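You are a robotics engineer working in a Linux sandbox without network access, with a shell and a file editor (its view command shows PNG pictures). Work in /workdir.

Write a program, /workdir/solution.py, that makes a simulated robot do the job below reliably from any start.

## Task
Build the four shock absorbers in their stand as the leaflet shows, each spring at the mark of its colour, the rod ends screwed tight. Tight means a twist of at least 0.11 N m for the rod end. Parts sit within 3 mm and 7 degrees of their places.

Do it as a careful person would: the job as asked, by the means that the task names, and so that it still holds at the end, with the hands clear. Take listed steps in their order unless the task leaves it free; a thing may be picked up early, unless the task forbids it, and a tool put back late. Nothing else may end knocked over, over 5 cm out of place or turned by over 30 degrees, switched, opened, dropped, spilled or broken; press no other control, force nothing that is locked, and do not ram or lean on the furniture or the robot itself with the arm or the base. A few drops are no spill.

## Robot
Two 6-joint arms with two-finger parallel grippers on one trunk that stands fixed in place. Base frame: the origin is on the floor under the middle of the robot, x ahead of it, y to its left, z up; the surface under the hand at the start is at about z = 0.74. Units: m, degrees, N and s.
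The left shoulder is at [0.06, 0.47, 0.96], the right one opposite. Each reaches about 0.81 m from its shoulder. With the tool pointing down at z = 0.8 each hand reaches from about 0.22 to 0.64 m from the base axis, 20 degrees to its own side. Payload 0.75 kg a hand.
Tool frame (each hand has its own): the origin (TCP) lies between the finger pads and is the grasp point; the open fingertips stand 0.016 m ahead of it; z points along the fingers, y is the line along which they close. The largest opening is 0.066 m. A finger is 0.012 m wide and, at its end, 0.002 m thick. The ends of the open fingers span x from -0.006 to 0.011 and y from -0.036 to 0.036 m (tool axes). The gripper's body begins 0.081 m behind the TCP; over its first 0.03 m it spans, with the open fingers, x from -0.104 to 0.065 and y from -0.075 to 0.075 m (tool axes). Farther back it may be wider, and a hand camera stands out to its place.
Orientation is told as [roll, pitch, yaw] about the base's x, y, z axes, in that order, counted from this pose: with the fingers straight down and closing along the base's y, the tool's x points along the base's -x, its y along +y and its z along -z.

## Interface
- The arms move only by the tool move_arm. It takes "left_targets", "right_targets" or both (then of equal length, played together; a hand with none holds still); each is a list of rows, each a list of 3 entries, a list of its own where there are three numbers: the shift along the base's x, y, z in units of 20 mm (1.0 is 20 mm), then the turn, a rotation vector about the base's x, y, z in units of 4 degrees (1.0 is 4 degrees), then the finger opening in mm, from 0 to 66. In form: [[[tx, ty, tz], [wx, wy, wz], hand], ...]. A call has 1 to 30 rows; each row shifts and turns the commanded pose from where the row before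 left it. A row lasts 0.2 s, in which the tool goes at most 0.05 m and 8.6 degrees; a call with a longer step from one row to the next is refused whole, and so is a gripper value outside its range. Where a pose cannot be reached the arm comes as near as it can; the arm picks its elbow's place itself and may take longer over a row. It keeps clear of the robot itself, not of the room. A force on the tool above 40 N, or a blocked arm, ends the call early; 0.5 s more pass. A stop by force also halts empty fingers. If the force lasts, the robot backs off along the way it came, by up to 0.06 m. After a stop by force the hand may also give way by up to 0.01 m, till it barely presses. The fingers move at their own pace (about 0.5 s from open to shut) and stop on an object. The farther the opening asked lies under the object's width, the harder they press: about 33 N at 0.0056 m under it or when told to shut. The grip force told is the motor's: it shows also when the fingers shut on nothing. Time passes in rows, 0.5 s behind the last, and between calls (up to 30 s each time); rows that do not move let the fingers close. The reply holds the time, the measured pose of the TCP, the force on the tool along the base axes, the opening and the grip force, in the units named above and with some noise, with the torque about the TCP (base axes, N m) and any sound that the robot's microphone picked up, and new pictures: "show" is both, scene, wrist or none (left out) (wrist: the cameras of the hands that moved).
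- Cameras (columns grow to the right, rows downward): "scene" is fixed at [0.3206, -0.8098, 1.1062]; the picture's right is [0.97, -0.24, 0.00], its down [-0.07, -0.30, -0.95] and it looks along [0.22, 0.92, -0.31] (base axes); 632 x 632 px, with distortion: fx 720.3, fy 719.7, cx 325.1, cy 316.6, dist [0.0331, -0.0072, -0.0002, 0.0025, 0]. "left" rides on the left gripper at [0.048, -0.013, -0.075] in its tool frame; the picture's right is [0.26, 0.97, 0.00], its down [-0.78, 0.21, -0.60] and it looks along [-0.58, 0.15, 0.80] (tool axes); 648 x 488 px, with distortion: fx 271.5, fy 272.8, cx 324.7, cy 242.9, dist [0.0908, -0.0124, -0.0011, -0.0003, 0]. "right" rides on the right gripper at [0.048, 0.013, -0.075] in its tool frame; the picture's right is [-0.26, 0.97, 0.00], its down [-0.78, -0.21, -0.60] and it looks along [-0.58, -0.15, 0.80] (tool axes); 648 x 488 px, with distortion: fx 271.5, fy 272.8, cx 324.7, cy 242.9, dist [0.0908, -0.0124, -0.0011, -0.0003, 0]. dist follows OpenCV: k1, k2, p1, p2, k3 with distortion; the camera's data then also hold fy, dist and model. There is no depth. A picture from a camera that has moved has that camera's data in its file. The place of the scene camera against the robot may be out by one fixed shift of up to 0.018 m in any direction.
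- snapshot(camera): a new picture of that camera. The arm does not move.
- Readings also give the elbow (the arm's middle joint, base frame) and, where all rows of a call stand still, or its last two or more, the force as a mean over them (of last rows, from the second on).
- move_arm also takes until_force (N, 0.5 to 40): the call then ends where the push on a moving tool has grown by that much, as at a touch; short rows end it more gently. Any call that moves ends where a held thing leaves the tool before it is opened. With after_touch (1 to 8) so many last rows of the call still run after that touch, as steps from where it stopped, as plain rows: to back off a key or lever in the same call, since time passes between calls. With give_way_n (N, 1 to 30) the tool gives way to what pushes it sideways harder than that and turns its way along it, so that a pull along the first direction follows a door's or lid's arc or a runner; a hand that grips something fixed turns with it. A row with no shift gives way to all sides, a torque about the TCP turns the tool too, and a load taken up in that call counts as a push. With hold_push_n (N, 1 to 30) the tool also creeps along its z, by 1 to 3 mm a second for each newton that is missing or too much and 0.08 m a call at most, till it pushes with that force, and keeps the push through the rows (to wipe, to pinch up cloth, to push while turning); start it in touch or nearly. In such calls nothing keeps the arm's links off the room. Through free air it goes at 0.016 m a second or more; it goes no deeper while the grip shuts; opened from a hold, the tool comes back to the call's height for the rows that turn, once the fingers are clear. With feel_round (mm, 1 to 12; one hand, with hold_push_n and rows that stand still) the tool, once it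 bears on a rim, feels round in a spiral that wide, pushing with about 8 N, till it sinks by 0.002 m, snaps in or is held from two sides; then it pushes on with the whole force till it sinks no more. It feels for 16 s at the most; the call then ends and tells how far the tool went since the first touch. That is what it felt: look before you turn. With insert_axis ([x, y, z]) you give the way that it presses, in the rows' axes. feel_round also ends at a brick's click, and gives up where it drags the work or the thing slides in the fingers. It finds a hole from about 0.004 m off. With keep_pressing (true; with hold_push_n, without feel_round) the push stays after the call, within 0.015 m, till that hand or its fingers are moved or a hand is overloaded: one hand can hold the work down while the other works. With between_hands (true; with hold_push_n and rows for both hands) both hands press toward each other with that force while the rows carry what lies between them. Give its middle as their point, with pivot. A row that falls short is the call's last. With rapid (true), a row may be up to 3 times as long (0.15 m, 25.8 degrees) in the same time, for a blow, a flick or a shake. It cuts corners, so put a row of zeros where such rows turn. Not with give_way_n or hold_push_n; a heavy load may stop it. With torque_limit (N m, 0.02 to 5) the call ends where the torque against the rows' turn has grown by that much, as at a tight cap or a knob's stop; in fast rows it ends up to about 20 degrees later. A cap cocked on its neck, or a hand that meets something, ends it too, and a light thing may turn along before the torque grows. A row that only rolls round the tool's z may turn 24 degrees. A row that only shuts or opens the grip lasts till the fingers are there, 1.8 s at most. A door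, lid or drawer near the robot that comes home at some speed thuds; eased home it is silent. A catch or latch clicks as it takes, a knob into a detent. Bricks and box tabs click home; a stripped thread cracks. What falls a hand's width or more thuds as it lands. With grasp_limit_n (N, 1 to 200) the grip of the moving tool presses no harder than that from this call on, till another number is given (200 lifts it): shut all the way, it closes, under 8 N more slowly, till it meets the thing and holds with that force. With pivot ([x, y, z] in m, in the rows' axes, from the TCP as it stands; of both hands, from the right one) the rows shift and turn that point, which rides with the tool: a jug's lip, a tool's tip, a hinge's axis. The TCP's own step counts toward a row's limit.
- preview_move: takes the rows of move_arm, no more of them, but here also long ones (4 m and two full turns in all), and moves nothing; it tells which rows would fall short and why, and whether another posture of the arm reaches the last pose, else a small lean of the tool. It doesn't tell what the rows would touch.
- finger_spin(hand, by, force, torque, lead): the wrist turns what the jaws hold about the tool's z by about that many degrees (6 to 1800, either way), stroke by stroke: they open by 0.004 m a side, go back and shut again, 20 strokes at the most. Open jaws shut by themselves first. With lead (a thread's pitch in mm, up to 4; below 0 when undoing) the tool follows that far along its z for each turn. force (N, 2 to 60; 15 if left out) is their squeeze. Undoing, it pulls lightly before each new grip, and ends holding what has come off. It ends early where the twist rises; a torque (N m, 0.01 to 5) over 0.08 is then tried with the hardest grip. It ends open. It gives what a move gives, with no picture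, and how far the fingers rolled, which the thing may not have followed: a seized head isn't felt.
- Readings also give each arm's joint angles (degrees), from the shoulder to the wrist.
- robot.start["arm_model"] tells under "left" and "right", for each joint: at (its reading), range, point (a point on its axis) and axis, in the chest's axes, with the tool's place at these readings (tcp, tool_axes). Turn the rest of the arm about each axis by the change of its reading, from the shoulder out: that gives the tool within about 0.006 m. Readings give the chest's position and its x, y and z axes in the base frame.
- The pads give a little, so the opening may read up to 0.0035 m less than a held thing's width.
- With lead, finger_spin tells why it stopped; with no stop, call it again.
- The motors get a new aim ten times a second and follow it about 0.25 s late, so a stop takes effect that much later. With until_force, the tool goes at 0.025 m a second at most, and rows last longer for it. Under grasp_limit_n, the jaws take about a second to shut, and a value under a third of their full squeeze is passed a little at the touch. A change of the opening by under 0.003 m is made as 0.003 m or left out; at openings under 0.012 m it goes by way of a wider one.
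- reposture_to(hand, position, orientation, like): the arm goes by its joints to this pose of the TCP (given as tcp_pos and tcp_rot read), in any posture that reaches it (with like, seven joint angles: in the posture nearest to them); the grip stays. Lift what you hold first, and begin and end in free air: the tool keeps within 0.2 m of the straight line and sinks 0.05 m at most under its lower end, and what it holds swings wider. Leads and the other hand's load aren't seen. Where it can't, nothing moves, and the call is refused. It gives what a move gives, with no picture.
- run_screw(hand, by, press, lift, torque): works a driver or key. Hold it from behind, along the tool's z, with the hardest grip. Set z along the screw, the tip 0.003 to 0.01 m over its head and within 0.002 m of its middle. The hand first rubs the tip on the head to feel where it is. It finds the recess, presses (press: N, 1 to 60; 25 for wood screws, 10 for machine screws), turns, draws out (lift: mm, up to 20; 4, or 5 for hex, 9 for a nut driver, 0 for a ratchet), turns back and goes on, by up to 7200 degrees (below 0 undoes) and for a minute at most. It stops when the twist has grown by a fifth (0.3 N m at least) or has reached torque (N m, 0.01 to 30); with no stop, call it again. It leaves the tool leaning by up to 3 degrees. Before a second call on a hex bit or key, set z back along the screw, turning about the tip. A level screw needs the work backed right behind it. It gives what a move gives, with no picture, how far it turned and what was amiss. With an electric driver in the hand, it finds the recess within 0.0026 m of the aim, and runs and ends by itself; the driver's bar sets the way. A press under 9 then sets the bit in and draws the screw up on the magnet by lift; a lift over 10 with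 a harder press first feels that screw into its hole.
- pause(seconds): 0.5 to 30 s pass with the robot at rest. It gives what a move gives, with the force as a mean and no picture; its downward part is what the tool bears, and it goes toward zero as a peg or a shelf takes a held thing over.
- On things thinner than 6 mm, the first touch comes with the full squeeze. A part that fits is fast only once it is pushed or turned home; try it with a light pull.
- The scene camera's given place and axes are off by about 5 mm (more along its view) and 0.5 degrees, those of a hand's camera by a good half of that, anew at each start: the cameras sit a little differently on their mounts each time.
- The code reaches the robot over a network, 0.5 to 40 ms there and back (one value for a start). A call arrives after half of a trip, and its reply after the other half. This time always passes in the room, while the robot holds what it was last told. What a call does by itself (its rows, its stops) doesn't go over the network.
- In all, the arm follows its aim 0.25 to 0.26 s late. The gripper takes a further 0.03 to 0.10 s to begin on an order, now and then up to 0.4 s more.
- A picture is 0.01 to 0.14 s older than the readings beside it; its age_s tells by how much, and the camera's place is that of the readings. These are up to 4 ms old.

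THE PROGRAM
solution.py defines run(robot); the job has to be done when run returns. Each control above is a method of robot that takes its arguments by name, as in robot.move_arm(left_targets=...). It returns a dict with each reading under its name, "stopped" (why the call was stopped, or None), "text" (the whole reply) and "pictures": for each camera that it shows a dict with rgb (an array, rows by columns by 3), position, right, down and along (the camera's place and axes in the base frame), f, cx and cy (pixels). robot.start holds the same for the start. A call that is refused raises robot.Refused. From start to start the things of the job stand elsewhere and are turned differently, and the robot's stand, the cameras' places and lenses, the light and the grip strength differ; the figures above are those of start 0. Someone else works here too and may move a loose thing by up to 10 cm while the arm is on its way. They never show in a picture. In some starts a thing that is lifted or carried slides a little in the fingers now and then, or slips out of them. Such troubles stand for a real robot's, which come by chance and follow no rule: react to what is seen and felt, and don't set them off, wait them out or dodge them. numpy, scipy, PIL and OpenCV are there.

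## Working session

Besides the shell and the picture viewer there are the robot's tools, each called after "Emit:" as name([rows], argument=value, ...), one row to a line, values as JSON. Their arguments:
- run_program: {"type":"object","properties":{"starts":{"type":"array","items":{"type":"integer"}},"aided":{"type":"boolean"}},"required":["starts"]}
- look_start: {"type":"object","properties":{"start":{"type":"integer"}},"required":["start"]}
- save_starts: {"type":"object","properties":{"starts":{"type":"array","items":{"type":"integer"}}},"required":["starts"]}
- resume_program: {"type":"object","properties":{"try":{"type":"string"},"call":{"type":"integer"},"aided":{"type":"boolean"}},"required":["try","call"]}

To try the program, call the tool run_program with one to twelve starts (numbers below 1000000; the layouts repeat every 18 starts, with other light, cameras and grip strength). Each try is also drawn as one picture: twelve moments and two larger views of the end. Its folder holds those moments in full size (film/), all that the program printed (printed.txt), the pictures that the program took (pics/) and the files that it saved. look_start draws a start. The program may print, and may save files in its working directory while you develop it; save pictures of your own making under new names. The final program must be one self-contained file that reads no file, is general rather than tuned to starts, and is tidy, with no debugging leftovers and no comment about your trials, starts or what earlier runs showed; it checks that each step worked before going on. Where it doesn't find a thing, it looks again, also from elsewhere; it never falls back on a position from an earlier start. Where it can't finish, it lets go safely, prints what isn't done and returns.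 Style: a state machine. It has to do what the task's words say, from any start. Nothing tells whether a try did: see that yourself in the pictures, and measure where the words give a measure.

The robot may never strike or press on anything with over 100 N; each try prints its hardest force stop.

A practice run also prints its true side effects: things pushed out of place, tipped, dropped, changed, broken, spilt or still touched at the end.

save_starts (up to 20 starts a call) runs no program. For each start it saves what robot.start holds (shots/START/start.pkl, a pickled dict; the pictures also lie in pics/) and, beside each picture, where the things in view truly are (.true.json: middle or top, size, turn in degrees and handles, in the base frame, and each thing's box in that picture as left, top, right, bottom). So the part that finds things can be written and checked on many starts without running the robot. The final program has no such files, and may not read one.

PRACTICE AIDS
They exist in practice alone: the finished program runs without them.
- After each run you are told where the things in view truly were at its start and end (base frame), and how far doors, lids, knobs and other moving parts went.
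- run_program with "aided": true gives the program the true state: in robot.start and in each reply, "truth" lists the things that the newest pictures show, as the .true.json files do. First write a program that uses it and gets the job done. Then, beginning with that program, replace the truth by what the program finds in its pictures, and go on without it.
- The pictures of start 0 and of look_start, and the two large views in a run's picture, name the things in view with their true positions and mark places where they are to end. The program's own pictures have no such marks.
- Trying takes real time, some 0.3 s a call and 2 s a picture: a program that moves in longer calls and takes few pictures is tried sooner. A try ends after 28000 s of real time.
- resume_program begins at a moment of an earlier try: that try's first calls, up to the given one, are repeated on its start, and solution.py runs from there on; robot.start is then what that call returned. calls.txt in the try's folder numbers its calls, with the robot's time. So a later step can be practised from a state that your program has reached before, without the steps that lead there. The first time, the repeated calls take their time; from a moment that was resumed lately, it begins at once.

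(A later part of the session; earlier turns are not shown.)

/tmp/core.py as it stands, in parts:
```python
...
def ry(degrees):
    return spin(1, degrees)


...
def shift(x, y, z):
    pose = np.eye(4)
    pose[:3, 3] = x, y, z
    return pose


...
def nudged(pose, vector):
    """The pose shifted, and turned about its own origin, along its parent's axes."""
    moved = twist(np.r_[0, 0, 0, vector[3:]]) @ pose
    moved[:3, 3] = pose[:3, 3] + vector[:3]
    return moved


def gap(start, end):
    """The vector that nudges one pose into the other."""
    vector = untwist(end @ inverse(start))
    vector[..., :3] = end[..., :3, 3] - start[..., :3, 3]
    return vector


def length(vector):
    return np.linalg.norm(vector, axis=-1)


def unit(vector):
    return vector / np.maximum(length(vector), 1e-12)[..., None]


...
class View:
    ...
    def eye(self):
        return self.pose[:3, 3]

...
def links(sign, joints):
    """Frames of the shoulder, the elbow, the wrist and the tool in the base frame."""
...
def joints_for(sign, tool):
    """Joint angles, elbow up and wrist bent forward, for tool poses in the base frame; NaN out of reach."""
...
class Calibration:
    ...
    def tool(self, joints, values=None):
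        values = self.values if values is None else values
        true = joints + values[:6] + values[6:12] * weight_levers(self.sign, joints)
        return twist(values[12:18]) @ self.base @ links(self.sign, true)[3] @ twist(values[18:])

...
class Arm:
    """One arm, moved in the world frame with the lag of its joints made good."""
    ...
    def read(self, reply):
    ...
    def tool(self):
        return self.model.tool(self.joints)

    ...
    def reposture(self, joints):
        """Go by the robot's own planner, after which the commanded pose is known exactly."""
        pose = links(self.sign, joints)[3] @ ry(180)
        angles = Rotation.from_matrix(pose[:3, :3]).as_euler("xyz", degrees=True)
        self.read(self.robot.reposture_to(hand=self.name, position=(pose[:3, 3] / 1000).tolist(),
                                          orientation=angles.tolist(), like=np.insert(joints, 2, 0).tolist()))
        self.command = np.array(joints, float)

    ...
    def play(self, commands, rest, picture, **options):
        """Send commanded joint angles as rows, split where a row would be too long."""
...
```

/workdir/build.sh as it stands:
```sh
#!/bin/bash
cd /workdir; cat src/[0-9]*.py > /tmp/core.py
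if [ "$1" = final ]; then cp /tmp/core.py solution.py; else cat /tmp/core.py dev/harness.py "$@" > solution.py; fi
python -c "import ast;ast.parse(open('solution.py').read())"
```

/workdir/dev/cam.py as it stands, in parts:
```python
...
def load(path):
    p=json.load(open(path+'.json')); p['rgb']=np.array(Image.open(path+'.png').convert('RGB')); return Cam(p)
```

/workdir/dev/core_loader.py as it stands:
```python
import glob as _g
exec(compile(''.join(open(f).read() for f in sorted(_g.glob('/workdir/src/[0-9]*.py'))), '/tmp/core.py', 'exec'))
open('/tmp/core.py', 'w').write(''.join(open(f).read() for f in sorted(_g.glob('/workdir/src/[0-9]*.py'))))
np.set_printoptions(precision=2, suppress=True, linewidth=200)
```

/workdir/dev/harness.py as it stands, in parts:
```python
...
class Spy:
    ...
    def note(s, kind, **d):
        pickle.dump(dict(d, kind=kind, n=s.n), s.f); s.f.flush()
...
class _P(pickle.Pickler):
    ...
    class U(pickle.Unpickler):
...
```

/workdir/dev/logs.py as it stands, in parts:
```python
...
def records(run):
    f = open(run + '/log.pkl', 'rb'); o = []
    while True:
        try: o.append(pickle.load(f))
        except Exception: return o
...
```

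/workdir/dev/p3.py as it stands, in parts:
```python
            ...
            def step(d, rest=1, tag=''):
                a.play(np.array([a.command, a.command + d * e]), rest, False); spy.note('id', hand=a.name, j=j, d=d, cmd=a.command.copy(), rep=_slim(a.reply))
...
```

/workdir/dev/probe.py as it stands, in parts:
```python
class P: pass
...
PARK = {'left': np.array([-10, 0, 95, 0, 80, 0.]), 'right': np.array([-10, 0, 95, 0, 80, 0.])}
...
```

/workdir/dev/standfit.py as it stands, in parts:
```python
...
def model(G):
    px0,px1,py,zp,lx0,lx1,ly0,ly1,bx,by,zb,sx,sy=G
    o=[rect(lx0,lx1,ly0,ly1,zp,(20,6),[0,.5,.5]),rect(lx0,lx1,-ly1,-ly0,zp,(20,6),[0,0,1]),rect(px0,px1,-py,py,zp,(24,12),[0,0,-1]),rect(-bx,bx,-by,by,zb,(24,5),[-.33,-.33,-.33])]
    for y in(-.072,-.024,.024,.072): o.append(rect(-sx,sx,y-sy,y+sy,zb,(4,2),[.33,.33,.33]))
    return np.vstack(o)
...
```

```bash
cd /workdir && cat > /tmp/x.py <<'E'
exec(open('/workdir/dev/logs.py').read())
np.set_printoptions(precision=2,suppress=True,linewidth=220)
prev=None
for r in records('/workdir/runs/010_start2'):
    if r['kind']=='call': last=r['rep']
    if r['kind']=='m' and r['trial'] in (2,3,6,7):
        h=r['hand']; sg=1 if h=='right' else -1; qr=np.delete(last[h+'_joint angles'],2)
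        if prev and prev['trial']==r['trial']:
            print(r['z'],'dc',r['c']-prev['c'],'dq',r['q']-prev['q'],'lag',r['c']-r['q'],'cart',gap(links(sg,r['q'])[3],links(sg,r['c'])[3]),'%.1f'%(last['clock']-t))
        else: print('ABCD'[r['k']],r['q'])
        prev=r; t=last['clock']
E
python /tmp/x.py
```

```text
C [47.73 41.31 68.55 -9.09 45.89 19.63]
4 dc [ 0.01  0.   -0.22  0.    0.    0.  ] dq [-0.01 -0.    0.01  0.26  0.03 -0.1 ] lag [ 0.13 -0.53 -0.4  -0.03 -0.39 -0.04] cart [ 1.68 -3.96  8.73 -0.95 -0.89 -0.23] 0.9
2 dc [-0.05  0.51 -0.46  0.    0.    0.  ] dq [ 0.01  0.38 -0.02  0.08 -0.07 -0.  ] lag [ 0.06 -0.4  -0.84 -0.11 -0.32 -0.04] cart [ 3.5  -4.67 10.1  -1.08 -1.11 -0.18] 1.0
2 dc [-0.08  0.11 -0.39  0.    0.    0.  ] dq [-0.03  0.12 -0.45 -0.09  0.05 -0.18] lag [ 0.01 -0.41 -0.78 -0.01 -0.37  0.14] cart [ 3.6  -4.31  9.9  -1.2  -1.    0.06] 0.9
2 dc [-0.03  0.    0.03  0.    0.    0.  ] dq [ 0.04  0.05 -0.09 -0.15  0.08  0.13] lag [-0.05 -0.46 -0.66  0.13 -0.45  0.02] cart [ 3.61 -3.92  9.72 -1.26 -0.94  0.04] 1.0
2 dc [-0.02  0.    0.05  0.    0.    0.  ] dq [-0.01  0.01 -0.03  0.01  0.01 -0.01] lag [-0.06 -0.47 -0.58  0.12 -0.46  0.03] cart [ 3.5  -3.57  9.37 -1.22 -0.9   0.06] 1.0
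2 dc [-0.02  0.    0.07  0.    0.    0.  ] dq [-0.02  0.06 -0.08  0.05 -0.21 -0.05] lag [-0.06 -0.53 -0.44  0.07 -0.25  0.08] cart [ 2.8  -2.52  8.84 -0.98 -0.74  0.12] 0.9
2 dc [-0.02  0.    0.26  0.    0.    0.  ] dq [ 0.   -0.07  0.44 -0.02 -0.59  0.06] lag [-0.08 -0.46 -0.62  0.09  0.34  0.02] cart [ 2.41 -1.46  8.38 -0.61 -0.45  0.18] 1.0
0 dc [-0.04 -0.04  0.24  0.    0.    0.  ] dq [-0.    0.08 -0.1   0.01  0.33 -0.01] lag [-0.12 -0.58 -0.28  0.08  0.    0.03] cart [ 2.37 -0.93  7.91 -0.7  -0.51  0.18] 0.9
-2 dc [-0.03  0.24 -0.02  0.    0.    0.  ] dq [ 0.02  0.    0.11 -0.16 -0.08  0.15] lag [-0.18 -0.34 -0.42  0.25  0.08 -0.12] cart [ 2.51 -0.79  6.07 -0.61 -0.31  0.17] 1.0
-4 dc [-0.02  0.46 -0.16  0.    0.    0.  ] dq [-0.01  0.58 -0.07  0.13  0.07 -0.14] lag [-0.18 -0.46 -0.51  0.12  0.01  0.02] cart [ 3.44 -1.29  8.13 -0.79 -0.57  0.24] 0.9
D [ 48.97  33.06  88.24 -38.86  32.47  62.22]
4 dc [-0.02  0.34 -0.34  0.    0.    0.  ] dq [0.02 0.32 0.   0.04 0.02 0.02] lag [ 0.24 -0.31 -0.73 -0.56 -0.04  0.28] cart [ 2.2  -5.06  8.32 -0.68 -1.01 -0.32] 1.0
2 dc [-0.1   0.    0.   -0.43 -0.61  0.  ] dq [ 0.01  0.06 -0.01 -0.35 -0.16 -0.  ] lag [ 0.13 -0.37 -0.73 -0.63 -0.49  0.28] cart [ 3.21 -5.76  9.37 -1.03 -1.2  -0.5 ] 0.9
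2 dc [-0.06  0.    0.   -0.29 -0.41  0.  ] dq [-0.03  0.09 -0.1  -0.8  -0.9   0.03] lag [ 0.1  -0.46 -0.63 -0.11  0.01  0.26] cart [ 2.2  -3.8   8.68 -0.9  -0.74  0.05] 1.0
2 dc [-0.05 -0.13  0.43  0.    0.    0.  ] dq [ 0.03 -0.1   0.13  0.18 -0.21 -0.04] lag [ 0.02 -0.48 -0.33 -0.29  0.22  0.3 ] cart [ 1.9  -1.22  6.98 -0.45 -0.61  0.19] 1.1
2 dc [-0.15 -0.08  0.39  0.    0.    0.  ] dq [ 0.03  0.07  0.31 -0.19  0.14  0.08] lag [-0.16 -0.64 -0.24 -0.1   0.08  0.22] cart [ 2.8  -0.28  7.9  -0.68 -0.58  0.33] 1.0
2 dc [-0.13 -0.11  0.03  0.    0.    0.  ] dq [-0.09 -0.01  0.04 -0.09  0.03  0.17] lag [-0.2  -0.74 -0.26 -0.01  0.04  0.05] cart [ 3.07 -0.35  8.93 -0.74 -0.64  0.26] 0.9
2 dc [-0.01 -0.09 -0.02  0.    0.    0.  ] dq [ 0.    0.    0.04 -0.14  0.06  0.13] lag [-0.22 -0.83 -0.31  0.13 -0.01 -0.09] cart [ 3.32 -0.84 10.16 -0.9  -0.69  0.21] 1.0
0 dc [-0.01  0.    0.   -0.08 -0.18  0.  ] dq [ 0.04  0.02 -0.04  0.04  0.21 -0.09] lag [-0.27 -0.85 -0.27  0.   -0.41  0.  ] cart [ 3.87 -1.53 10.63 -1.18 -0.84  0.05] 1.0
-2 dc [ 0.01  0.46 -0.33  0.    0.    0.  ] dq [-0.03  0.02 -0.01  0.05 -0.06  0.01] lag [-0.23 -0.41 -0.59 -0.04 -0.35 -0.01] cart [ 4.31 -2.39  8.2  -1.   -0.78  0.  ] 0.9
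-4 dc [ 0.02  0.68 -0.38  0.    0.    0.  ] dq [-0.01  0.6  -0.02  0.21 -0.19 -0.08] lag [-0.2  -0.34 -0.95 -0.25 -0.17  0.07] cart [ 5.59 -3.37  9.66 -1.   -1.03  0.02] 1.0
C [  46.21   33.63   85.94  -15.18   26.5  -156.51]
4 dc [-0.12  0.4  -0.22  0.    0.    0.  ] dq [-0.11  0.44  0.02  0.33 -0.02 -0.33] lag [-0.07 -0.32 -0.58 -0.65  0.08  0.65] cart [ 3.77  1.31  7.18  0.51 -0.77 -0.31] 1.0
2 dc [-0.06  0.   -0.26  0.    0.    0.  ] dq [-0.03  0.14 -0.2  -0.9   0.34  0.94] lag [-0.11 -0.47 -0.64  0.26 -0.26 -0.29] cart [ 3.78  3.17  9.4   1.02 -0.85  0.06] 0.9
2 dc [ 0.14  0.   -0.25  0.    0.    0.  ] dq [-0.01  0.05 -0.23  0.19  0.04 -0.04] lag [ 0.04 -0.52 -0.67  0.06 -0.3  -0.25] cart [ 3.12  4.35 10.25  1.01 -1.04  0.28] 1.0
2 dc [ 0.12  0.   -0.07  0.    0.    0.  ] dq [-0.   -0.03 -0.06  0.71 -0.16 -0.89] lag [ 0.17 -0.49 -0.68 -0.65 -0.14  0.65] cart [ 2.89  4.26 10.03  0.87 -1.09 -0.01] 1.0
2 dc [-0.    0.07  0.02  0.    0.    0.  ] dq [ 0.03  0.1  -0.18 -0.17 -0.1   0.16] lag [ 0.14 -0.52 -0.49 -0.48 -0.04  0.48] cart [ 2.05  3.21  8.79  0.7  -0.86 -0.01] 0.9
2 dc [-0.01 -0.05  0.26  0.    0.    0.  ] dq [-0.    0.01 -0.02 -0.99 -0.01  0.89] lag [ 0.13 -0.57 -0.21  0.51 -0.03 -0.4 ] cart [-0.09  2.96  7.13  0.7  -0.37  0.21] 1.0
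2 dc [ 0.14 -0.05  0.34  0.    0.    0.  ] dq [ 0.07 -0.03  0.33  0.38 -0.06 -0.49] lag [ 0.2  -0.59 -0.19  0.13  0.03  0.09] cart [-0.22  2.96  7.23  0.66 -0.41  0.05] 0.9
0 dc [ 0.    0.21 -0.05  0.    0.    0.  ] dq [ 0.1   0.02  0.07 -0.11  0.14  0.27] lag [ 0.1  -0.4  -0.32  0.24 -0.11 -0.19] cart [ 0.81  2.95  6.29  0.66 -0.47  0.16] 1.0
-2 dc [-0.07  0.46 -0.29  0.    0.    0.  ] dq [-0.01  0.47 -0.    0.22  0.11 -0.23] lag [ 0.04 -0.41 -0.6   0.02 -0.22  0.05] cart [ 2.76  3.8   8.5   0.94 -0.8   0.04] 0.9
-4 dc [-0.08  0.   -0.36  0.    0.    0.  ] dq [ 0.02  0.05 -0.2   0.06 -0.07  0.11] lag [-0.06 -0.46 -0.76 -0.04 -0.16 -0.06] cart [ 4.09  3.5   9.95  0.95 -0.97  0.05] 1.0
D [50.15 54.67 43.26 -1.23 57.6   3.16]
4 dc [ 0.01  0.23 -0.57  0.    0.    0.  ] dq [ 0.16  0.3  -0.62 -0.46  0.14  0.2 ] lag [-0.02 -0.68 -0.48  0.17 -0.37 -0.11] cart [ 2.41  3.3  11.62  1.26 -0.88  0.06] 0.9
2 dc [-0.01  0.24 -0.21  0.    0.    0.  ] dq [-0.02  0.18 -0.02  0.01 -0.16 -0.01] lag [-0.02 -0.62 -0.68  0.17 -0.21 -0.09] cart [ 2.5   3.43 11.96  1.24 -0.86  0.05] 1.0
2 dc [ 0.    0.    0.    0.   -0.04  0.  ] dq [ 0.01  0.02 -0.06 -0.    0.04  0.01] lag [-0.03 -0.64 -0.61  0.17 -0.29 -0.1 ] cart [ 2.57  3.44 11.92  1.27 -0.89  0.05] 0.9
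2 dc [-0.    0.    0.   -0.01 -0.02  0.  ] dq [-0.    0.05 -0.1   0.    0.05 -0.  ] lag [-0.03 -0.69 -0.52  0.16 -0.36 -0.1 ] cart [ 2.54  3.35 11.95  1.28 -0.9   0.05] 1.0
2 dc [-0.    0.    0.   -0.    0.02  0.  ] dq [ 0.01  0.03 -0.05 -0.    0.03  0.01] lag [-0.03 -0.72 -0.46  0.16 -0.36 -0.1 ] cart [ 2.51  3.17 11.91  1.26 -0.89  0.05] 0.9
2 dc [-0.    0.    0.   -0.01  0.05  0.  ] dq [-0.01  0.02 -0.04  0.    0.02 -0.01] lag [-0.03 -0.74 -0.42  0.14 -0.33 -0.09] cart [ 2.39  3.   11.84  1.21 -0.87  0.04] 1.0
2 dc [-0.    0.    0.   -0.    0.06  0.  ] dq [ 0.01  0.03 -0.05 -0.    0.03  0.01] lag [-0.04 -0.77 -0.36  0.14 -0.3  -0.1 ] cart [ 2.28  2.74 11.75  1.16 -0.83  0.04] 0.9
0 dc [-0.01  0.15 -0.    0.    0.    0.  ] dq [ 0.    0.07 -0.08 -0.02 -0.19  0.01] lag [-0.05 -0.68 -0.29  0.16 -0.11 -0.11] cart [ 1.7   1.91  9.99  0.9  -0.6   0.03] 1.0
-2 dc [-0.01  0.23  0.16  0.    0.    0.  ] dq [-0.01  0.33  0.12  0.04  0.24 -0.02] lag [-0.05 -0.78 -0.26  0.12 -0.35 -0.09] cart [ 2.34  2.51 11.22  1.11 -0.82  0.03] 1.0
-4 dc [-0.01  0.    0.   -0.02 -0.26  0.  ] dq [ 0.02  0.09  0.   -0.03 -0.39  0.03] lag [-0.07 -0.87 -0.26  0.12 -0.22 -0.12] cart [ 2.36  2.18 12.12  1.08 -0.81  0.03] 1.0
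```

```bash
cd /workdir && cat > dev/p5.py <<'E'
RESUME = None
def setup(spy):
    st = P(); st.arms = {h: Arm(spy, h, shift(-486, -11, -749)) for h in ('left', 'right')}
    for a in st.arms.values(): a.reposture(PARK[a.name])
    return st
def stage(st, spy, L, R, ck):
    a = R; q0 = np.array([46.21, 28.63, 85.94, -15.18, 26.5, -156.51])
    for name, opt, d, n in (('plain', {}, 1, 1), ('tiny', {}, .15, 1), ('plain5', {}, 1, 5), ('give', dict(give_way_n=30), 1, 1), ('until', dict(until_force=40), 1, 1), ('torque', dict(torque_limit=5), 1, 1), ('rapid', dict(rapid=True), 1, 1), ('turn', {}, 0, 1)):
        a.reposture(q0 - [0, 3, 0, 0, 0, 0]); a.play(np.array([a.command, q0]), 1, False); out = []
        for i in range(14):
            C = links(1, a.command)[3]; step = np.array([0, 0, -d, 0, 0, 0.]) if d else np.array([0, 0, 0, 0, .1, 0.])
            a.command = joints_for(1, nudged(C, step))
            a.read(spy.move_arm(right_targets=[[(step[:3] / n / 20).tolist(), (step[3:] / n / 4).tolist(), 66]] * n + [[[0, 0, 0], [0, 0, 0], 66]], **opt))
            out.append(np.r_[a.command - a.joints, gap(a.tool, a.model.tool(a.command)), a.reply['clock']])
            spy.note('m', name=name, o=out[-1], text=a.reply['text'])
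        out = np.array(out); print(name, 'jit', np.diff(out, axis=0).std(0)[:9], 'dt', np.diff(out[:, -1]).mean())
E
./build.sh dev/probe.py dev/p5.py
```

```text
(no output)
```

Emit:
run_program(starts=[2], aided=true)

```text
start 2: the program ran to its end; ended at 138 s after 130 calls; force stops 0; side effects: none; picture: runs/011_start2/film.png
truly, at the start (base frame, m): shock damper middle [0.439, 0.146, 0.766], turned -90.0 degrees; preload collar middle [0.308, 0.012, 0.753], turned 11.0 degrees; coil spring middle [0.515, -0.042, 0.778], turned -107.0 degrees; spring cup middle [0.327, -0.094, 0.756], turned 4.0 degrees; shock damper middle [0.439, 0.194, 0.766], turned -90.0 degrees; preload collar middle [0.327, 0.116, 0.753], turned 14.0 degrees; coil spring middle [0.523, -0.102, 0.778], turned 124.0 degrees; spring cup middle [0.33, -0.135, 0.756], turned 120.0 degrees; shock damper middle [0.439, 0.242, 0.766], turned -90.0 degrees; preload collar middle [0.358, 0.246, 0.753], turned -42.0 degrees; coil spring middle [0.462, -0.21, 0.778], turned -129.0 degrees; spring cup middle [0.384, -0.225, 0.756], turned 57.0 degrees; shock damper middle [0.439, 0.29, 0.766], turned -90.0 degrees; preload collar middle [0.291, 0.271, 0.753], turned 79.0 degrees; coil spring middle [0.455, -0.314, 0.769], turned 5.0 degrees; spring cup middle [0.562, -0.314, 0.747], turned -42.0 degrees
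truly, at the end (base frame, m): shock damper middle [0.439, 0.146, 0.766], turned -90.0 degrees; preload collar middle [0.308, 0.012, 0.753], turned 11.0 degrees; coil spring middle [0.515, -0.042, 0.778], turned -107.0 degrees; spring cup middle [0.327, -0.094, 0.756], turned 4.0 degrees; shock damper middle [0.439, 0.194, 0.766], turned -90.0 degrees; preload collar middle [0.327, 0.116, 0.753], turned 14.0 degrees; coil spring middle [0.523, -0.102, 0.778], turned 124.0 degrees; spring cup middle [0.33, -0.135, 0.756], turned 120.0 degrees; shock damper middle [0.439, 0.242, 0.766], turned -90.0 degrees; preload collar middle [0.358, 0.246, 0.753], turned -42.0 degrees; coil spring middle [0.462, -0.21, 0.778], turned -129.0 degrees; spring cup middle [0.384, -0.225, 0.756], turned 57.0 degrees; shock damper middle [0.439, 0.29, 0.766], turned -90.0 degrees; preload collar middle [0.291, 0.271, 0.753], turned 79.0 degrees; coil spring middle [0.455, -0.314, 0.769], turned 5.0 degrees; spring cup middle [0.562, -0.314, 0.747], turned -42.0 degrees
CK setup 2
plain jit [0.02 0.07 0.09 0.12 0.08 0.14 0.23 0.22 0.46] dt 0.9615384615384616
tiny jit [0.01 0.05 0.02 0.04 0.03 0.04 0.04 0.07 0.47] dt 0.9538461538461538
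plain5 jit [0.02 0.03 0.09 0.12 0.13 0.12 0.17 0.16 0.34] dt 1.7461538461538464
give jit [0.03 0.05 0.1  0.13 0.1  0.15 0.21 0.33 0.41] dt 0.9538461538461532
until jit [0.02 0.05 0.08 0.11 0.13 0.12 0.32 0.2  0.68] dt 0.9538461538461542
torque jit [0.02 0.06 0.06 0.13 0.11 0.14 0.15 0.17 0.61] dt 0.9538461538461542
rapid jit [0.03 0.05 0.05 0.16 0.07 0.18 0.15 0.23 0.33] dt 0.9538461538461532
turn jit [0.04 0.01 0.05 0.37 0.06 0.28 0.2  0.13 0.15] dt 0.9538461538461532
CK end 130
```

```bash
cd /workdir && cat > /tmp/x.py <<'E'
exec(open('/workdir/dev/logs.py').read())
np.set_printoptions(precision=2,suppress=True,linewidth=220)
for r in records(sorted(glob.glob('/workdir/runs/*'))[-1]):
    if r['kind']=='m' and r['name'] in ('plain','tiny','give','turn'): print(r['name'],r['o'][:12])
E
python /tmp/x.py
```

```text
plain [-0.03 -0.38 -0.72  0.66 -0.24 -0.75  2.4   3.8   9.15  1.01 -0.75  0.33]
plain [-0.04 -0.28 -0.7   0.7  -0.27 -0.77  2.3   3.7   8.05  0.95 -0.67  0.33]
plain [ 0.   -0.39 -0.55  0.51 -0.17 -0.57  1.7   3.1   7.95  0.83 -0.62  0.26]
plain [-0.01 -0.38 -0.53  0.61 -0.1  -0.66  1.5   2.9   7.65  0.78 -0.54  0.26]
plain [ 0.03 -0.32 -0.44  0.36 -0.11 -0.39  1.2   2.6   6.45  0.66 -0.5   0.2 ]
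plain [ 0.05 -0.32 -0.38  0.3  -0.17 -0.32  1.    2.6   6.15  0.66 -0.5   0.2 ]
plain [ 0.01 -0.32 -0.37  0.35 -0.18 -0.38  1.2   2.4   6.15  0.66 -0.5   0.2 ]
plain [-0.01 -0.4  -0.16  0.44 -0.34 -0.55  0.8   2.    5.75  0.66 -0.5   0.3 ]
plain [-0.01 -0.42 -0.23  0.49 -0.26 -0.61  0.9   2.1   6.25  0.66 -0.5   0.3 ]
plain [-0.03 -0.49 -0.16  0.52 -0.25 -0.65  0.8   1.8   6.55  0.66 -0.5   0.3 ]
plain [-0.01 -0.43 -0.16  0.33 -0.28 -0.37  0.9   1.8   6.05  0.66 -0.5   0.2 ]
plain [ 0.01 -0.33 -0.28  0.41 -0.17 -0.44  0.9   2.1   5.55  0.6  -0.42  0.2 ]
plain [-0.02 -0.32 -0.24  0.42 -0.23 -0.45  1.    1.9   5.25  0.6  -0.42  0.2 ]
plain [-0.04 -0.23 -0.32  0.53 -0.16 -0.57  1.1   1.9   4.65  0.55 -0.33  0.2 ]
tiny [-0.05 -0.15 -0.77  0.26  0.08 -0.45  2.6   2.5   6.6   0.53 -0.59  0.17]
tiny [-0.05 -0.14 -0.76  0.26  0.07 -0.45  2.6   2.5   6.55  0.53 -0.59  0.17]
tiny [-0.03 -0.2  -0.72  0.15 -0.01 -0.34  2.6   2.6   7.    0.58 -0.67  0.17]
tiny [-0.03 -0.19 -0.72  0.15 -0.01 -0.34  2.6   2.6   6.95  0.58 -0.67  0.17]
tiny [-0.02 -0.22 -0.71  0.14  0.   -0.33  2.5   2.6   7.1   0.58 -0.67  0.17]
tiny [-0.02 -0.41 -0.63  0.23 -0.11 -0.43  2.4   2.8   8.75  0.76 -0.79  0.24]
tiny [-0.02 -0.42 -0.57  0.2  -0.15 -0.4   2.3   2.7   8.6   0.76 -0.79  0.24]
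tiny [-0.03 -0.42 -0.54  0.2  -0.18 -0.4   2.3   2.6   8.45  0.76 -0.79  0.24]
tiny [-0.03 -0.41 -0.53  0.19 -0.2  -0.38  2.3   2.6   8.3   0.76 -0.79  0.24]
tiny [-0.03 -0.42 -0.53  0.19 -0.2  -0.39  2.3   2.6   8.35  0.76 -0.79  0.24]
tiny [-0.03 -0.41 -0.53  0.19 -0.21 -0.38  2.3   2.6   8.3   0.76 -0.79  0.24]
tiny [-0.03 -0.41 -0.53  0.18 -0.21 -0.38  2.3   2.6   8.25  0.76 -0.79  0.24]
tiny [-0.03 -0.4  -0.52  0.17 -0.23 -0.37  2.3   2.6   8.1   0.76 -0.79  0.24]
tiny [-0.03 -0.39 -0.51  0.17 -0.24 -0.36  2.3   2.6   8.05  0.76 -0.79  0.24]
give [-0.04 -0.21 -0.72 -0.46  0.34  0.43  3.    1.1   6.65  0.35 -0.59 -0.26]
give [-0.02 -0.25 -0.75 -0.24  0.38  0.24  2.7   1.5   7.15  0.41 -0.54 -0.19]
give [-0.05 -0.29 -0.6  -0.35  0.16  0.33  2.8   1.2   6.95  0.46 -0.63 -0.19]
give [-0.04 -0.29 -0.65 -0.25  0.31  0.24  2.6   1.2   6.95  0.41 -0.54 -0.19]
give [-0.04 -0.24 -0.57 -0.23  0.27  0.25  2.3   1.    5.95  0.35 -0.46 -0.19]
give [-0.06 -0.24 -0.56 -0.22  0.25  0.22  2.4   0.9   5.85  0.35 -0.46 -0.19]
give [-0.03 -0.26 -0.47 -0.43  0.22  0.52  2.2   0.7   5.65  0.35 -0.46 -0.29]
give [-0.05 -0.25 -0.48 -0.39  0.23  0.46  2.4   0.6   5.65  0.35 -0.46 -0.29]
give [-0.   -0.24 -0.42 -0.51  0.16  0.62  2.    0.8   5.25  0.35 -0.46 -0.29]
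give [-0.03 -0.33 -0.32 -0.48  0.16  0.57  1.9   0.4   5.55  0.35 -0.46 -0.29]
give [ 0.01 -0.24 -0.59 -0.44  0.33  0.55  2.2   1.2   6.05  0.35 -0.46 -0.29]
give [ 0.01 -0.22 -0.56 -0.37  0.37  0.49  2.    1.    5.45  0.3  -0.38 -0.29]
give [-0.04 -0.31 -0.44 -0.16  0.31  0.19  1.9   0.6   5.65  0.3  -0.38 -0.19]
give [-0.04 -0.29 -0.38 -0.32  0.14  0.35  2.    0.7   5.45  0.35 -0.46 -0.19]
turn [-0.02 -0.39 -0.63  0.05 -0.34 -0.08  2.9   3.2   9.05  0.99 -0.9   0.1 ]
turn [-0.04 -0.37 -0.67  0.25 -0.26 -0.23  2.8   3.2   8.95  0.99 -0.8   0.1 ]
turn [-0.07 -0.37 -0.72  0.47 -0.16 -0.42  2.8   3.1   8.95  0.99 -0.7   0.1 ]
turn [-0.09 -0.36 -0.74  0.66 -0.09 -0.58  2.7   3.    8.85  0.99 -0.6   0.09]
turn [-0.15 -0.36 -0.8   0.88 -0.09 -0.94  3.    3.    9.15  0.98 -0.63  0.23]
turn [-0.16 -0.35 -0.84  1.07 -0.01 -1.08  2.9   3.    9.05  0.98 -0.53  0.23]
turn [-0.18 -0.36 -0.86  1.27  0.08 -1.24  2.8   2.9   9.05  0.98 -0.43  0.23]
turn [-0.08 -0.38 -0.73  0.08 -0.03 -0.37  3.2   2.4   9.05  0.69 -0.88  0.19]
turn [-0.08 -0.38 -0.77  0.18  0.08 -0.51  3.1   2.3   9.05  0.62 -0.82  0.22]
turn [-0.1  -0.37 -0.81  0.36  0.17 -0.65  3.    2.3   8.95  0.62 -0.72  0.22]
turn [-0.12 -0.37 -0.84  0.56  0.26 -0.81  2.9   2.2   8.95  0.62 -0.62  0.22]
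turn [-0.14 -0.36 -0.89  0.74  0.36 -0.95  2.8   2.2   8.95  0.62 -0.52  0.22]
turn [-0.19 -0.38 -0.94  0.83  0.4  -1.12  3.2   2.    9.35  0.61 -0.55  0.26]
turn [-0.21 -0.38 -0.97  1.02  0.49 -1.27  3.1   1.9   9.35  0.61 -0.45  0.26]
```

```bash
cd /workdir && cat > /tmp/x.py <<'E'
exec(open('/workdir/dev/logs.py').read())
np.set_printoptions(precision=2,suppress=True,linewidth=220)
class Rb: pass
D=[]
for run in ['009_start2','010_start0','010_start2','010_start3','011_start2']:
    cmd={}
    for r in records('/workdir/runs/'+run):
        if r['kind']!='call': continue
        a=r['args']; p=r['rep']
        if r['name']=='reposture_to': cmd[a['hand']]=links(1 if a['hand']=='right' else -1,np.delete(a['like'],2))[3]
        for h,sg in (('left',-1),('right',1)):
            if a.get(h+'_targets'):
                for row in a[h+'_targets']: cmd[h]=nudged(cmd[h],np.r_[np.array(row[0])*20,np.array(row[1])*4])
                D.append((run,sg,cmd[h].copy(),np.delete(p[h+'_joint angles'],2),r['n'],len(a[h+'_targets'])))
pickle.dump(D,open('/tmp/D.pkl','wb'))
sg=np.array([d[1] for d in D]); C=np.array([d[2] for d in D]); Q=np.array([d[3] for d in D])
def test(name,Rm):
    T=C.copy(); T[:,:3,:3]=Rm
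    J=np.where(sg[:,None]>0,joints_for(1,T),joints_for(-1,T)); L=J-Q
    print(name,np.nanstd(L,0),np.nanpercentile(abs(L[:,5]),[50,90,99]))
R=C[:,:3,:3]; test('exact',R)
for fn,F in (('tool',np.eye(3)),('flip',ry(180)[:3,:3])):
  Rr=Rotation.from_matrix(R@F)
  for st in (0.5,0.573,1.0):
    for seq in ('xyz','zyx','zyz'):
        test(f'{fn} euler {seq} {st}',Rotation.from_euler(seq,np.round(Rr.as_euler(seq,degrees=True)/st)*st,degrees=True).as_matrix()@F)
    test(f'{fn} rotvec {st}',Rotation.from_rotvec(np.round(Rr.as_rotvec(degrees=True)/st)*st,degrees=True).as_matrix()@F)
for st in (0.01,0.005):
    test(f'quat {st}',Rotation.from_quat(np.round(Rotation.from_matrix(R).as_quat()/st)*st).as_matrix())
M=np.round(R,2); U,_,V=np.linalg.svd(M); test('mat svd',U@V)
for a,b in itertools.permutations(range(3),2):
    X=unit(M[:,:,a]); Y=unit(M[:,:,b]-X*(X*M[:,:,b]).sum(1)[:,None]); O=np.zeros_like(M); O[:,:,a]=X; O[:,:,b]=Y; c=3-a-b; O[:,:,c]=np.cross(O[:,:,(c+1)%3],O[:,:,(c+2)%3]); test(f'gs {a}{b}',O)
for d in D:
    if d[0]=='009_start2' and 108<d[4]<131: print(d[4],joints_for(d[1],d[2])[3:],d[3][3:])
E
python /tmp/x.py
```

```text
exact [0.11 0.59 0.4  0.31 0.27 0.32] [0.2  0.51 0.93]
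tool euler xyz 0.5 [0.12 0.6  0.46 0.45 0.39 0.5 ] [0.31 0.82 1.32]
tool euler zyx 0.5 [0.12 0.59 0.45 0.44 0.36 0.45] [0.29 0.75 1.18]
tool euler zyz 0.5 [0.12 0.59 0.45 0.46 0.36 0.55] [0.31 1.   1.36]
tool rotvec 0.5 [0.12 0.59 0.44 0.38 0.36 0.39] [0.26 0.65 1.09]
tool euler xyz 0.573 [0.13 0.59 0.47 0.48 0.38 0.54] [0.35 0.88 1.37]
tool euler zyx 0.573 [0.13 0.59 0.45 0.49 0.37 0.49] [0.34 0.75 1.44]
tool euler zyz 0.573 [0.12 0.59 0.44 0.4  0.35 0.49] [0.32 0.89 1.21]
tool rotvec 0.573 [0.13 0.59 0.44 0.45 0.34 0.44] [0.26 0.78 1.14]
tool euler xyz 1.0 [0.15 0.61 0.54 0.74 0.52 0.79] [0.5  1.23 2.31]
tool euler zyx 1.0 [0.17 0.6  0.49 0.78 0.48 0.89] [0.52 1.49 2.54]
tool euler zyz 1.0 [0.13 0.6  0.5  0.63 0.46 0.79] [0.58 1.26 1.91]
tool rotvec 1.0 [0.15 0.6  0.53 0.61 0.5  0.63] [0.37 1.03 1.95]
flip euler xyz 0.5 [0.12 0.6  0.46 0.45 0.39 0.5 ] [0.31 0.82 1.32]
flip euler zyx 0.5 [0.12 0.59 0.45 0.44 0.36 0.45] [0.29 0.75 1.18]
flip euler zyz 0.5 [0.12 0.59 0.45 0.46 0.36 0.55] [0.31 1.   1.36]
flip rotvec 0.5 [0.12 0.6  0.42 0.4  0.35 0.43] [0.32 0.61 1.3 ]
flip euler xyz 0.573 [0.13 0.59 0.46 0.46 0.39 0.52] [0.33 0.81 1.31]
flip euler zyx 0.573 [0.13 0.59 0.44 0.46 0.35 0.46] [0.31 0.74 1.21]
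flip euler zyz 0.573 [0.12 0.59 0.46 0.4  0.37 0.47] [0.3  0.76 1.31]
flip rotvec 0.573 [0.12 0.6  0.44 0.46 0.35 0.46] [0.31 0.71 1.26]
flip euler xyz 1.0 [0.15 0.61 0.54 0.74 0.52 0.79] [0.5  1.23 2.31]
flip euler zyx 1.0 [0.17 0.6  0.49 0.78 0.48 0.89] [0.52 1.49 2.54]
flip euler zyz 1.0 [0.13 0.6  0.5  0.63 0.46 0.79] [0.58 1.26 1.91]
flip rotvec 1.0 [0.14 0.61 0.54 0.61 0.48 0.7 ] [0.48 1.16 1.63]
quat 0.01 [0.17 0.6  0.58 0.82 0.58 0.93] [0.62 1.75 2.62]
quat 0.005 [0.13 0.6  0.46 0.43 0.39 0.49] [0.33 0.77 1.28]
mat svd [0.11 0.59 0.44 0.34 0.34 0.36] [0.22 0.63 0.91]
gs 01 [0.13 0.59 0.47 0.47 0.37 0.49] [0.35 0.78 1.48]
gs 02 [0.12 0.59 0.46 0.46 0.4  0.47] [0.33 0.78 1.11]
gs 10 [0.13 0.59 0.47 0.47 0.37 0.52] [0.36 0.86 1.66]
gs 12 [0.13 0.59 0.46 0.44 0.38 0.5 ] [0.33 0.81 1.52]
gs 20 [0.12 0.59 0.46 0.47 0.39 0.49] [0.32 0.86 1.19]
gs 21 [0.12 0.59 0.46 0.47 0.39 0.46] [0.3  0.74 1.15]
109 [-79.86  55.24 111.3 ] [-79.6  55.3 111.3]
110 [-79.86  55.24 111.3 ] [-79.5  55.3 111.3]
111 [-79.86  55.24 111.3 ] [-79.5  55.3 111.3]
112 [-79.86  55.24 111.4 ] [-79.5  55.3 111.3]
113 [-79.86  55.24 111.5 ] [-79.5  55.3 111.3]
114 [-79.86  55.24 111.7 ] [-79.6  55.3 111.8]
115 [-79.86  55.24 111.7 ] [-79.6  55.3 111.8]
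116 [-79.86  55.24 111.6 ] [-79.6  55.3 111.8]
117 [-79.86  55.24 111.5 ] [-79.6  55.3 111.8]
118 [-79.86  55.24 111.4 ] [-79.6  55.3 111.8]
119 [-79.86  55.24 111.3 ] [-79.6  55.3 111.4]
120 [-79.86  55.24 111.2 ] [-79.6  55.3 111.4]
121 [-79.86  55.24 111.1 ] [-79.6  55.3 111.4]
122 [-79.86  55.24 111.  ] [-79.6  55.3 111.4]
123 [-79.86  55.24 110.5 ] [-79.6  55.3 110.8]
124 [-79.86  55.24 110.5 ] [-79.6  55.3 110.8]
125 [-79.86  55.24 110.5 ] [-79.6  55.2 110.8]
126 [-79.86  55.24 110.8 ] [-79.6  55.2 110.8]
127 [-79.86  55.24 110.9 ] [-79.5  55.2 110.8]
128 [-79.86  55.24 111.  ] [-79.5  55.2 110.8]
129 [-79.86  55.24 110.15] [-79.5  55.2 110.3]
```

```bash
cd /workdir && cat > /tmp/x.py <<'E'
exec(open('/workdir/dev/logs.py').read())
np.set_printoptions(precision=2,suppress=True,linewidth=220)
D0=pickle.load(open('/tmp/D.pkl','rb'))
def gs(M,a,b):
    X=unit(M[:,:,a]); Y=unit(M[:,:,b]-X*(X*M[:,:,b]).sum(1)[:,None]); O=np.zeros_like(M); O[:,:,a]=X; O[:,:,b]=Y; c=3-a-b; O[:,:,c]=np.cross(O[:,:,(c+1)%3],O[:,:,(c+2)%3]); return O
F=ry(180)[:3,:3]
H={'exact':lambda R:R}
for st in (0.5,0.573):
    H[f'eul{st}']=lambda R,st=st:Rotation.from_euler('xyz',np.round(Rotation.from_matrix(R@F).as_euler('xyz',degrees=True)/st)*st,degrees=True).as_matrix()@F
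    H[f'rv{st}']=lambda R,st=st:Rotation.from_rotvec(np.round(Rotation.from_matrix(R).as_rotvec(degrees=True)/st)*st,degrees=True).as_matrix()
    H[f'rvf{st}']=lambda R,st=st:Rotation.from_rotvec(np.round(Rotation.from_matrix(R@F).as_rotvec(degrees=True)/st)*st,degrees=True).as_matrix()@F
H['gs21']=lambda R:gs(np.round(R,2),2,1); H['gs20']=lambda R:gs(np.round(R,2),2,0)
H['q005']=lambda R:Rotation.from_quat(np.round(Rotation.from_matrix(R).as_quat()/.005)*.005).as_matrix()
for run,s in (('010_start2',1),('010_start0',-1)):
    D=[d for d in D0 if d[0]==run and d[1]==s]; C=np.array([d[2] for d in D]); Q=np.array([d[3] for d in D])
    g=np.arange(-.4,.41,.1); O=np.array(list(itertools.product(g,g,g))); RO=Rotation.from_rotvec(O,degrees=True).as_matrix()
    for name,h in H.items():
        T=np.tile(C,(len(O),1,1,1)); R=(C[None,:,:3,:3]@RO[:,None]).reshape(-1,3,3); T[:,:,:3,:3]=h(R).reshape(len(O),-1,3,3)
        L=joints_for(s,T)-Q; sc=np.sqrt((L[...,3].var(1)+L[...,5].var(1))/2); k=np.argmin(sc); print(run,name,'%.3f'%sc[k],'med %.3f'%np.median(sc),O[k])
E
python /tmp/x.py
```

```text
010_start2 exact 0.230 med 0.478 [-0.  -0.  -0.1]
010_start2 eul0.5 0.313 med 0.562 [-0.  -0.1 -0.3]
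010_start2 rv0.5 0.286 med 0.525 [-0.  -0.1  0.2]
010_start2 rvf0.5 0.232 med 0.532 [-0.1 -0.1 -0. ]
010_start2 eul0.573 0.339 med 0.584 [ 0.1 -0.1 -0.3]
010_start2 rv0.573 0.244 med 0.534 [-0.  -0.  -0.4]
010_start2 rvf0.573 0.281 med 0.542 [-0.  -0.2 -0.3]
010_start2 gs21 0.304 med 0.584 [-0.  -0.  -0.1]
010_start2 gs20 0.304 med 0.581 [-0.  -0.  -0.1]
010_start2 q005 0.307 med 0.564 [-0.  -0.1 -0.2]
010_start0 exact 0.308 med 0.534 [0.1 0.1 0.4]
010_start0 eul0.5 0.347 med 0.590 [-0.2  0.2  0.2]
010_start0 rv0.5 0.280 med 0.566 [ 0.2 -0.   0.1]
010_start0 rvf0.5 0.293 med 0.582 [ 0.2 -0.   0.2]
010_start0 eul0.573 0.332 med 0.622 [-0.   0.1 -0.2]
010_start0 rv0.573 0.305 med 0.595 [ 0.2 -0.  -0.1]
010_start0 rvf0.573 0.318 med 0.584 [ 0.2 -0.   0.2]
010_start0 gs21 0.324 med 0.552 [-0.1  0.2 -0.2]
010_start0 gs20 0.328 med 0.549 [-0.1  0.2 -0.3]
010_start0 q005 0.319 med 0.603 [ 0.1  0.1 -0.3]
```

```bash
cd /workdir && cat > /tmp/x.py <<'E'
exec(open('/workdir/dev/logs.py').read())
np.set_printoptions(precision=2,suppress=True,linewidth=220)
REC={run:[r for r in records('/workdir/runs/'+run) if r['kind']=='call'] for run in ['009_start2','010_start0','010_start2','010_start3','011_start2']}
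def ang(A,B): return length(gap(A,B)[3:])
def sim(run,th,mode):
    cmd={}; held={}; L=[]
    for r in REC[run]:
        a=r['args']; p=r['rep']
        if r['name']=='reposture_to': cmd[a['hand']]=links(1 if a['hand']=='right' else -1,np.delete(a['like'],2))[3]; held[a['hand']]=cmd[a['hand']].copy()
        for h,sg in (('left',-1),('right',1)):
            if a.get(h+'_targets'):
                for row in a[h+'_targets']:
                    cmd[h]=nudged(cmd[h],np.r_[np.array(row[0])*20,np.array(row[1])*4])
                    if mode=='row' and ang(held[h],cmd[h])>th: held[h]=cmd[h].copy()
                    if mode=='play':
                        v=gap(held[h],cmd[h])[3:]; n=length(v)
                        if n>th: held[h]=nudged(held[h],np.r_[0,0,0,v*(n-th)/n])
                T=held[h].copy(); T[:3,3]=cmd[h][:3,3]; L.append(joints_for(sg,T)-np.delete(p[h+'_joint angles'],2))
    return np.array(L)
for mode in ('row','play'):
  for th in (0,.1,.2,.3,.35,.4,.45,.5,.6):
    print(mode,th,*[sim(run,th,mode).std(0)[3:] for run in REC])
E
python /tmp/x.py
```

```text
row 0 [0.28 0.19 0.23] [0.3  0.36 0.35] [0.26 0.28 0.26] [0.26 0.27 0.28] [0.37 0.23 0.42]
row 0.1 [0.28 0.19 0.23] [0.29 0.36 0.34] [0.27 0.27 0.26] [0.26 0.27 0.28] [0.37 0.23 0.41]
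row 0.2 [0.29 0.19 0.24] [0.26 0.35 0.31] [0.26 0.26 0.25] [0.26 0.28 0.28] [0.34 0.22 0.4 ]
row 0.3 [0.29 0.19 0.25] [0.31 0.37 0.36] [0.29 0.25 0.3 ] [0.26 0.29 0.3 ] [0.35 0.22 0.4 ]
row 0.35 [0.29 0.2  0.25] [0.32 0.39 0.37] [0.31 0.26 0.31] [0.28 0.32 0.33] [0.34 0.22 0.39]
row 0.4 [0.29 0.2  0.25] [0.33 0.4  0.35] [0.3  0.28 0.29] [0.31 0.37 0.36] [0.34 0.22 0.39]
row 0.45 [0.31 0.23 0.29] [0.33 0.4  0.36] [0.3  0.32 0.32] [0.3  0.39 0.35] [0.34 0.22 0.39]
row 0.5 [0.31 0.24 0.29] [0.34 0.43 0.39] [0.33 0.32 0.33] [0.31 0.37 0.36] [0.34 0.22 0.39]
row 0.6 [0.32 0.28 0.32] [0.34 0.42 0.39] [0.38 0.39 0.48] [0.35 0.53 0.44] [0.35 0.23 0.39]
play 0 [0.28 0.19 0.23] [0.3  0.36 0.35] [0.26 0.28 0.26] [0.26 0.27 0.28] [0.37 0.23 0.42]
play 0.1 [0.28 0.19 0.23] [0.27 0.34 0.32] [0.26 0.24 0.25] [0.25 0.28 0.27] [0.36 0.23 0.41]
play 0.2 [0.29 0.22 0.27] [0.27 0.35 0.32] [0.29 0.26 0.3 ] [0.25 0.35 0.29] [0.35 0.24 0.4 ]
play 0.3 [0.33 0.28 0.34] [0.3  0.39 0.35] [0.33 0.33 0.38] [0.29 0.45 0.34] [0.34 0.25 0.4 ]
play 0.35 [0.35 0.31 0.38] [0.32 0.41 0.37] [0.36 0.36 0.42] [0.31 0.48 0.37] [0.34 0.25 0.4 ]
play 0.4 [0.37 0.35 0.43] [0.34 0.45 0.39] [0.39 0.4  0.46] [0.33 0.49 0.41] [0.33 0.25 0.39]
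play 0.45 [0.39 0.38 0.47] [0.37 0.49 0.42] [0.41 0.43 0.51] [0.36 0.5  0.45] [0.33 0.25 0.39]
play 0.5 [0.42 0.42 0.52] [0.39 0.52 0.46] [0.44 0.46 0.56] [0.39 0.52 0.49] [0.33 0.25 0.39]
play 0.6 [0.48 0.49 0.61] [0.44 0.6  0.53] [0.5  0.53 0.66] [0.45 0.54 0.59] [0.33 0.26 0.39]
```

```bash
cd /workdir && cat > dev/p5.py <<'E'
RESUME = None
def setup(spy):
    st = P(); st.arms = {h: Arm(spy, h, shift(-486, -11, -749)) for h in ('left', 'right')}
    for a in st.arms.values(): a.reposture(PARK[a.name])
    return st
def stage(st, spy, L, R, ck):
    L.reposture(np.array([0, 0, 100, 0, 80, 0.])); R.reposture(np.array([10, 20, 80, -35, 45, 130.]))
    def go(dl, dr, tag):
        rows = {}
        for a, d in ((L, dl), (R, dr)):
            C = links(a.sign, a.command)[3]; step = np.r_[0, 0, 0, C[:3, :3] @ d]; a.command = joints_for(a.sign, nudged(C, step))
            rows[a.name + '_targets'] = [[[0, 0, 0], (step[3:] / 4).tolist(), 66]]
        rep = spy.move_arm(**rows)
        for a in (L, R): a.read(rep)
        spy.note('m', tag=tag, c=[L.command, R.command], q=[np.delete(rep[h + '_joint angles'], 2) for h in ('left', 'right')], rot=[rep[h + '_tcp_rot'] for h in ('left', 'right')])
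    z = np.array([0, 0, .1])
    for i in range(30): go(z, z, 'z+')
    for i in range(15): go(-z, -z, 'z-')
    y = np.array([0, .1, 0])
    for i in range(30): go(y, y, 'y+')
    for i in range(12): go(13.7 * z, 13.7 * z, 'Z')
E
./build.sh dev/probe.py dev/p5.py
```

```text
(no output)
```

Emit:
run_program(starts=[2], aided=true)

```text
start 2: the program ran to its end; ended at 73 s after 91 calls; force stops 0; side effects: none; picture: runs/012_start2/film.png
truly, at the start (base frame, m): shock damper middle [0.439, 0.146, 0.766], turned -90.0 degrees; preload collar middle [0.308, 0.012, 0.753], turned 11.0 degrees; coil spring middle [0.515, -0.042, 0.778], turned -107.0 degrees; spring cup middle [0.327, -0.094, 0.756], turned 4.0 degrees; shock damper middle [0.439, 0.194, 0.766], turned -90.0 degrees; preload collar middle [0.327, 0.116, 0.753], turned 14.0 degrees; coil spring middle [0.523, -0.102, 0.778], turned 124.0 degrees; spring cup middle [0.33, -0.135, 0.756], turned 120.0 degrees; shock damper middle [0.439, 0.242, 0.766], turned -90.0 degrees; preload collar middle [0.358, 0.246, 0.753], turned -42.0 degrees; coil spring middle [0.462, -0.21, 0.778], turned -129.0 degrees; spring cup middle [0.384, -0.225, 0.756], turned 57.0 degrees; shock damper middle [0.439, 0.29, 0.766], turned -90.0 degrees; preload collar middle [0.291, 0.271, 0.753], turned 79.0 degrees; coil spring middle [0.455, -0.314, 0.769], turned 5.0 degrees; spring cup middle [0.562, -0.314, 0.747], turned -42.0 degrees
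truly, at the end (base frame, m): shock damper middle [0.439, 0.146, 0.766], turned -90.0 degrees; preload collar middle [0.308, 0.012, 0.753], turned 11.0 degrees; coil spring middle [0.515, -0.042, 0.778], turned -107.0 degrees; spring cup middle [0.327, -0.094, 0.756], turned 4.0 degrees; shock damper middle [0.439, 0.194, 0.766], turned -90.0 degrees; preload collar middle [0.327, 0.116, 0.753], turned 14.0 degrees; spring cup middle [0.33, -0.135, 0.756], turned 120.0 degrees; shock damper middle [0.439, 0.242, 0.766], turned -90.0 degrees; preload collar middle [0.358, 0.246, 0.753], turned -42.0 degrees; shock damper middle [0.439, 0.29, 0.766], turned -90.0 degrees; preload collar middle [0.291, 0.271, 0.753], turned 79.0 degrees; coil spring middle [0.455, -0.314, 0.769], turned 5.0 degrees; spring cup middle [0.562, -0.314, 0.747], turned -42.0 degrees; rod end middle [0.321, -0.026, 0.754], turned -102.0 degrees; rod end middle [0.342, -0.172, 0.761], turned -90.0 degrees; spare wheel middle [0.607, -0.685, 0.764], turned -90.0 degrees
CK setup 2
CK end 91
```

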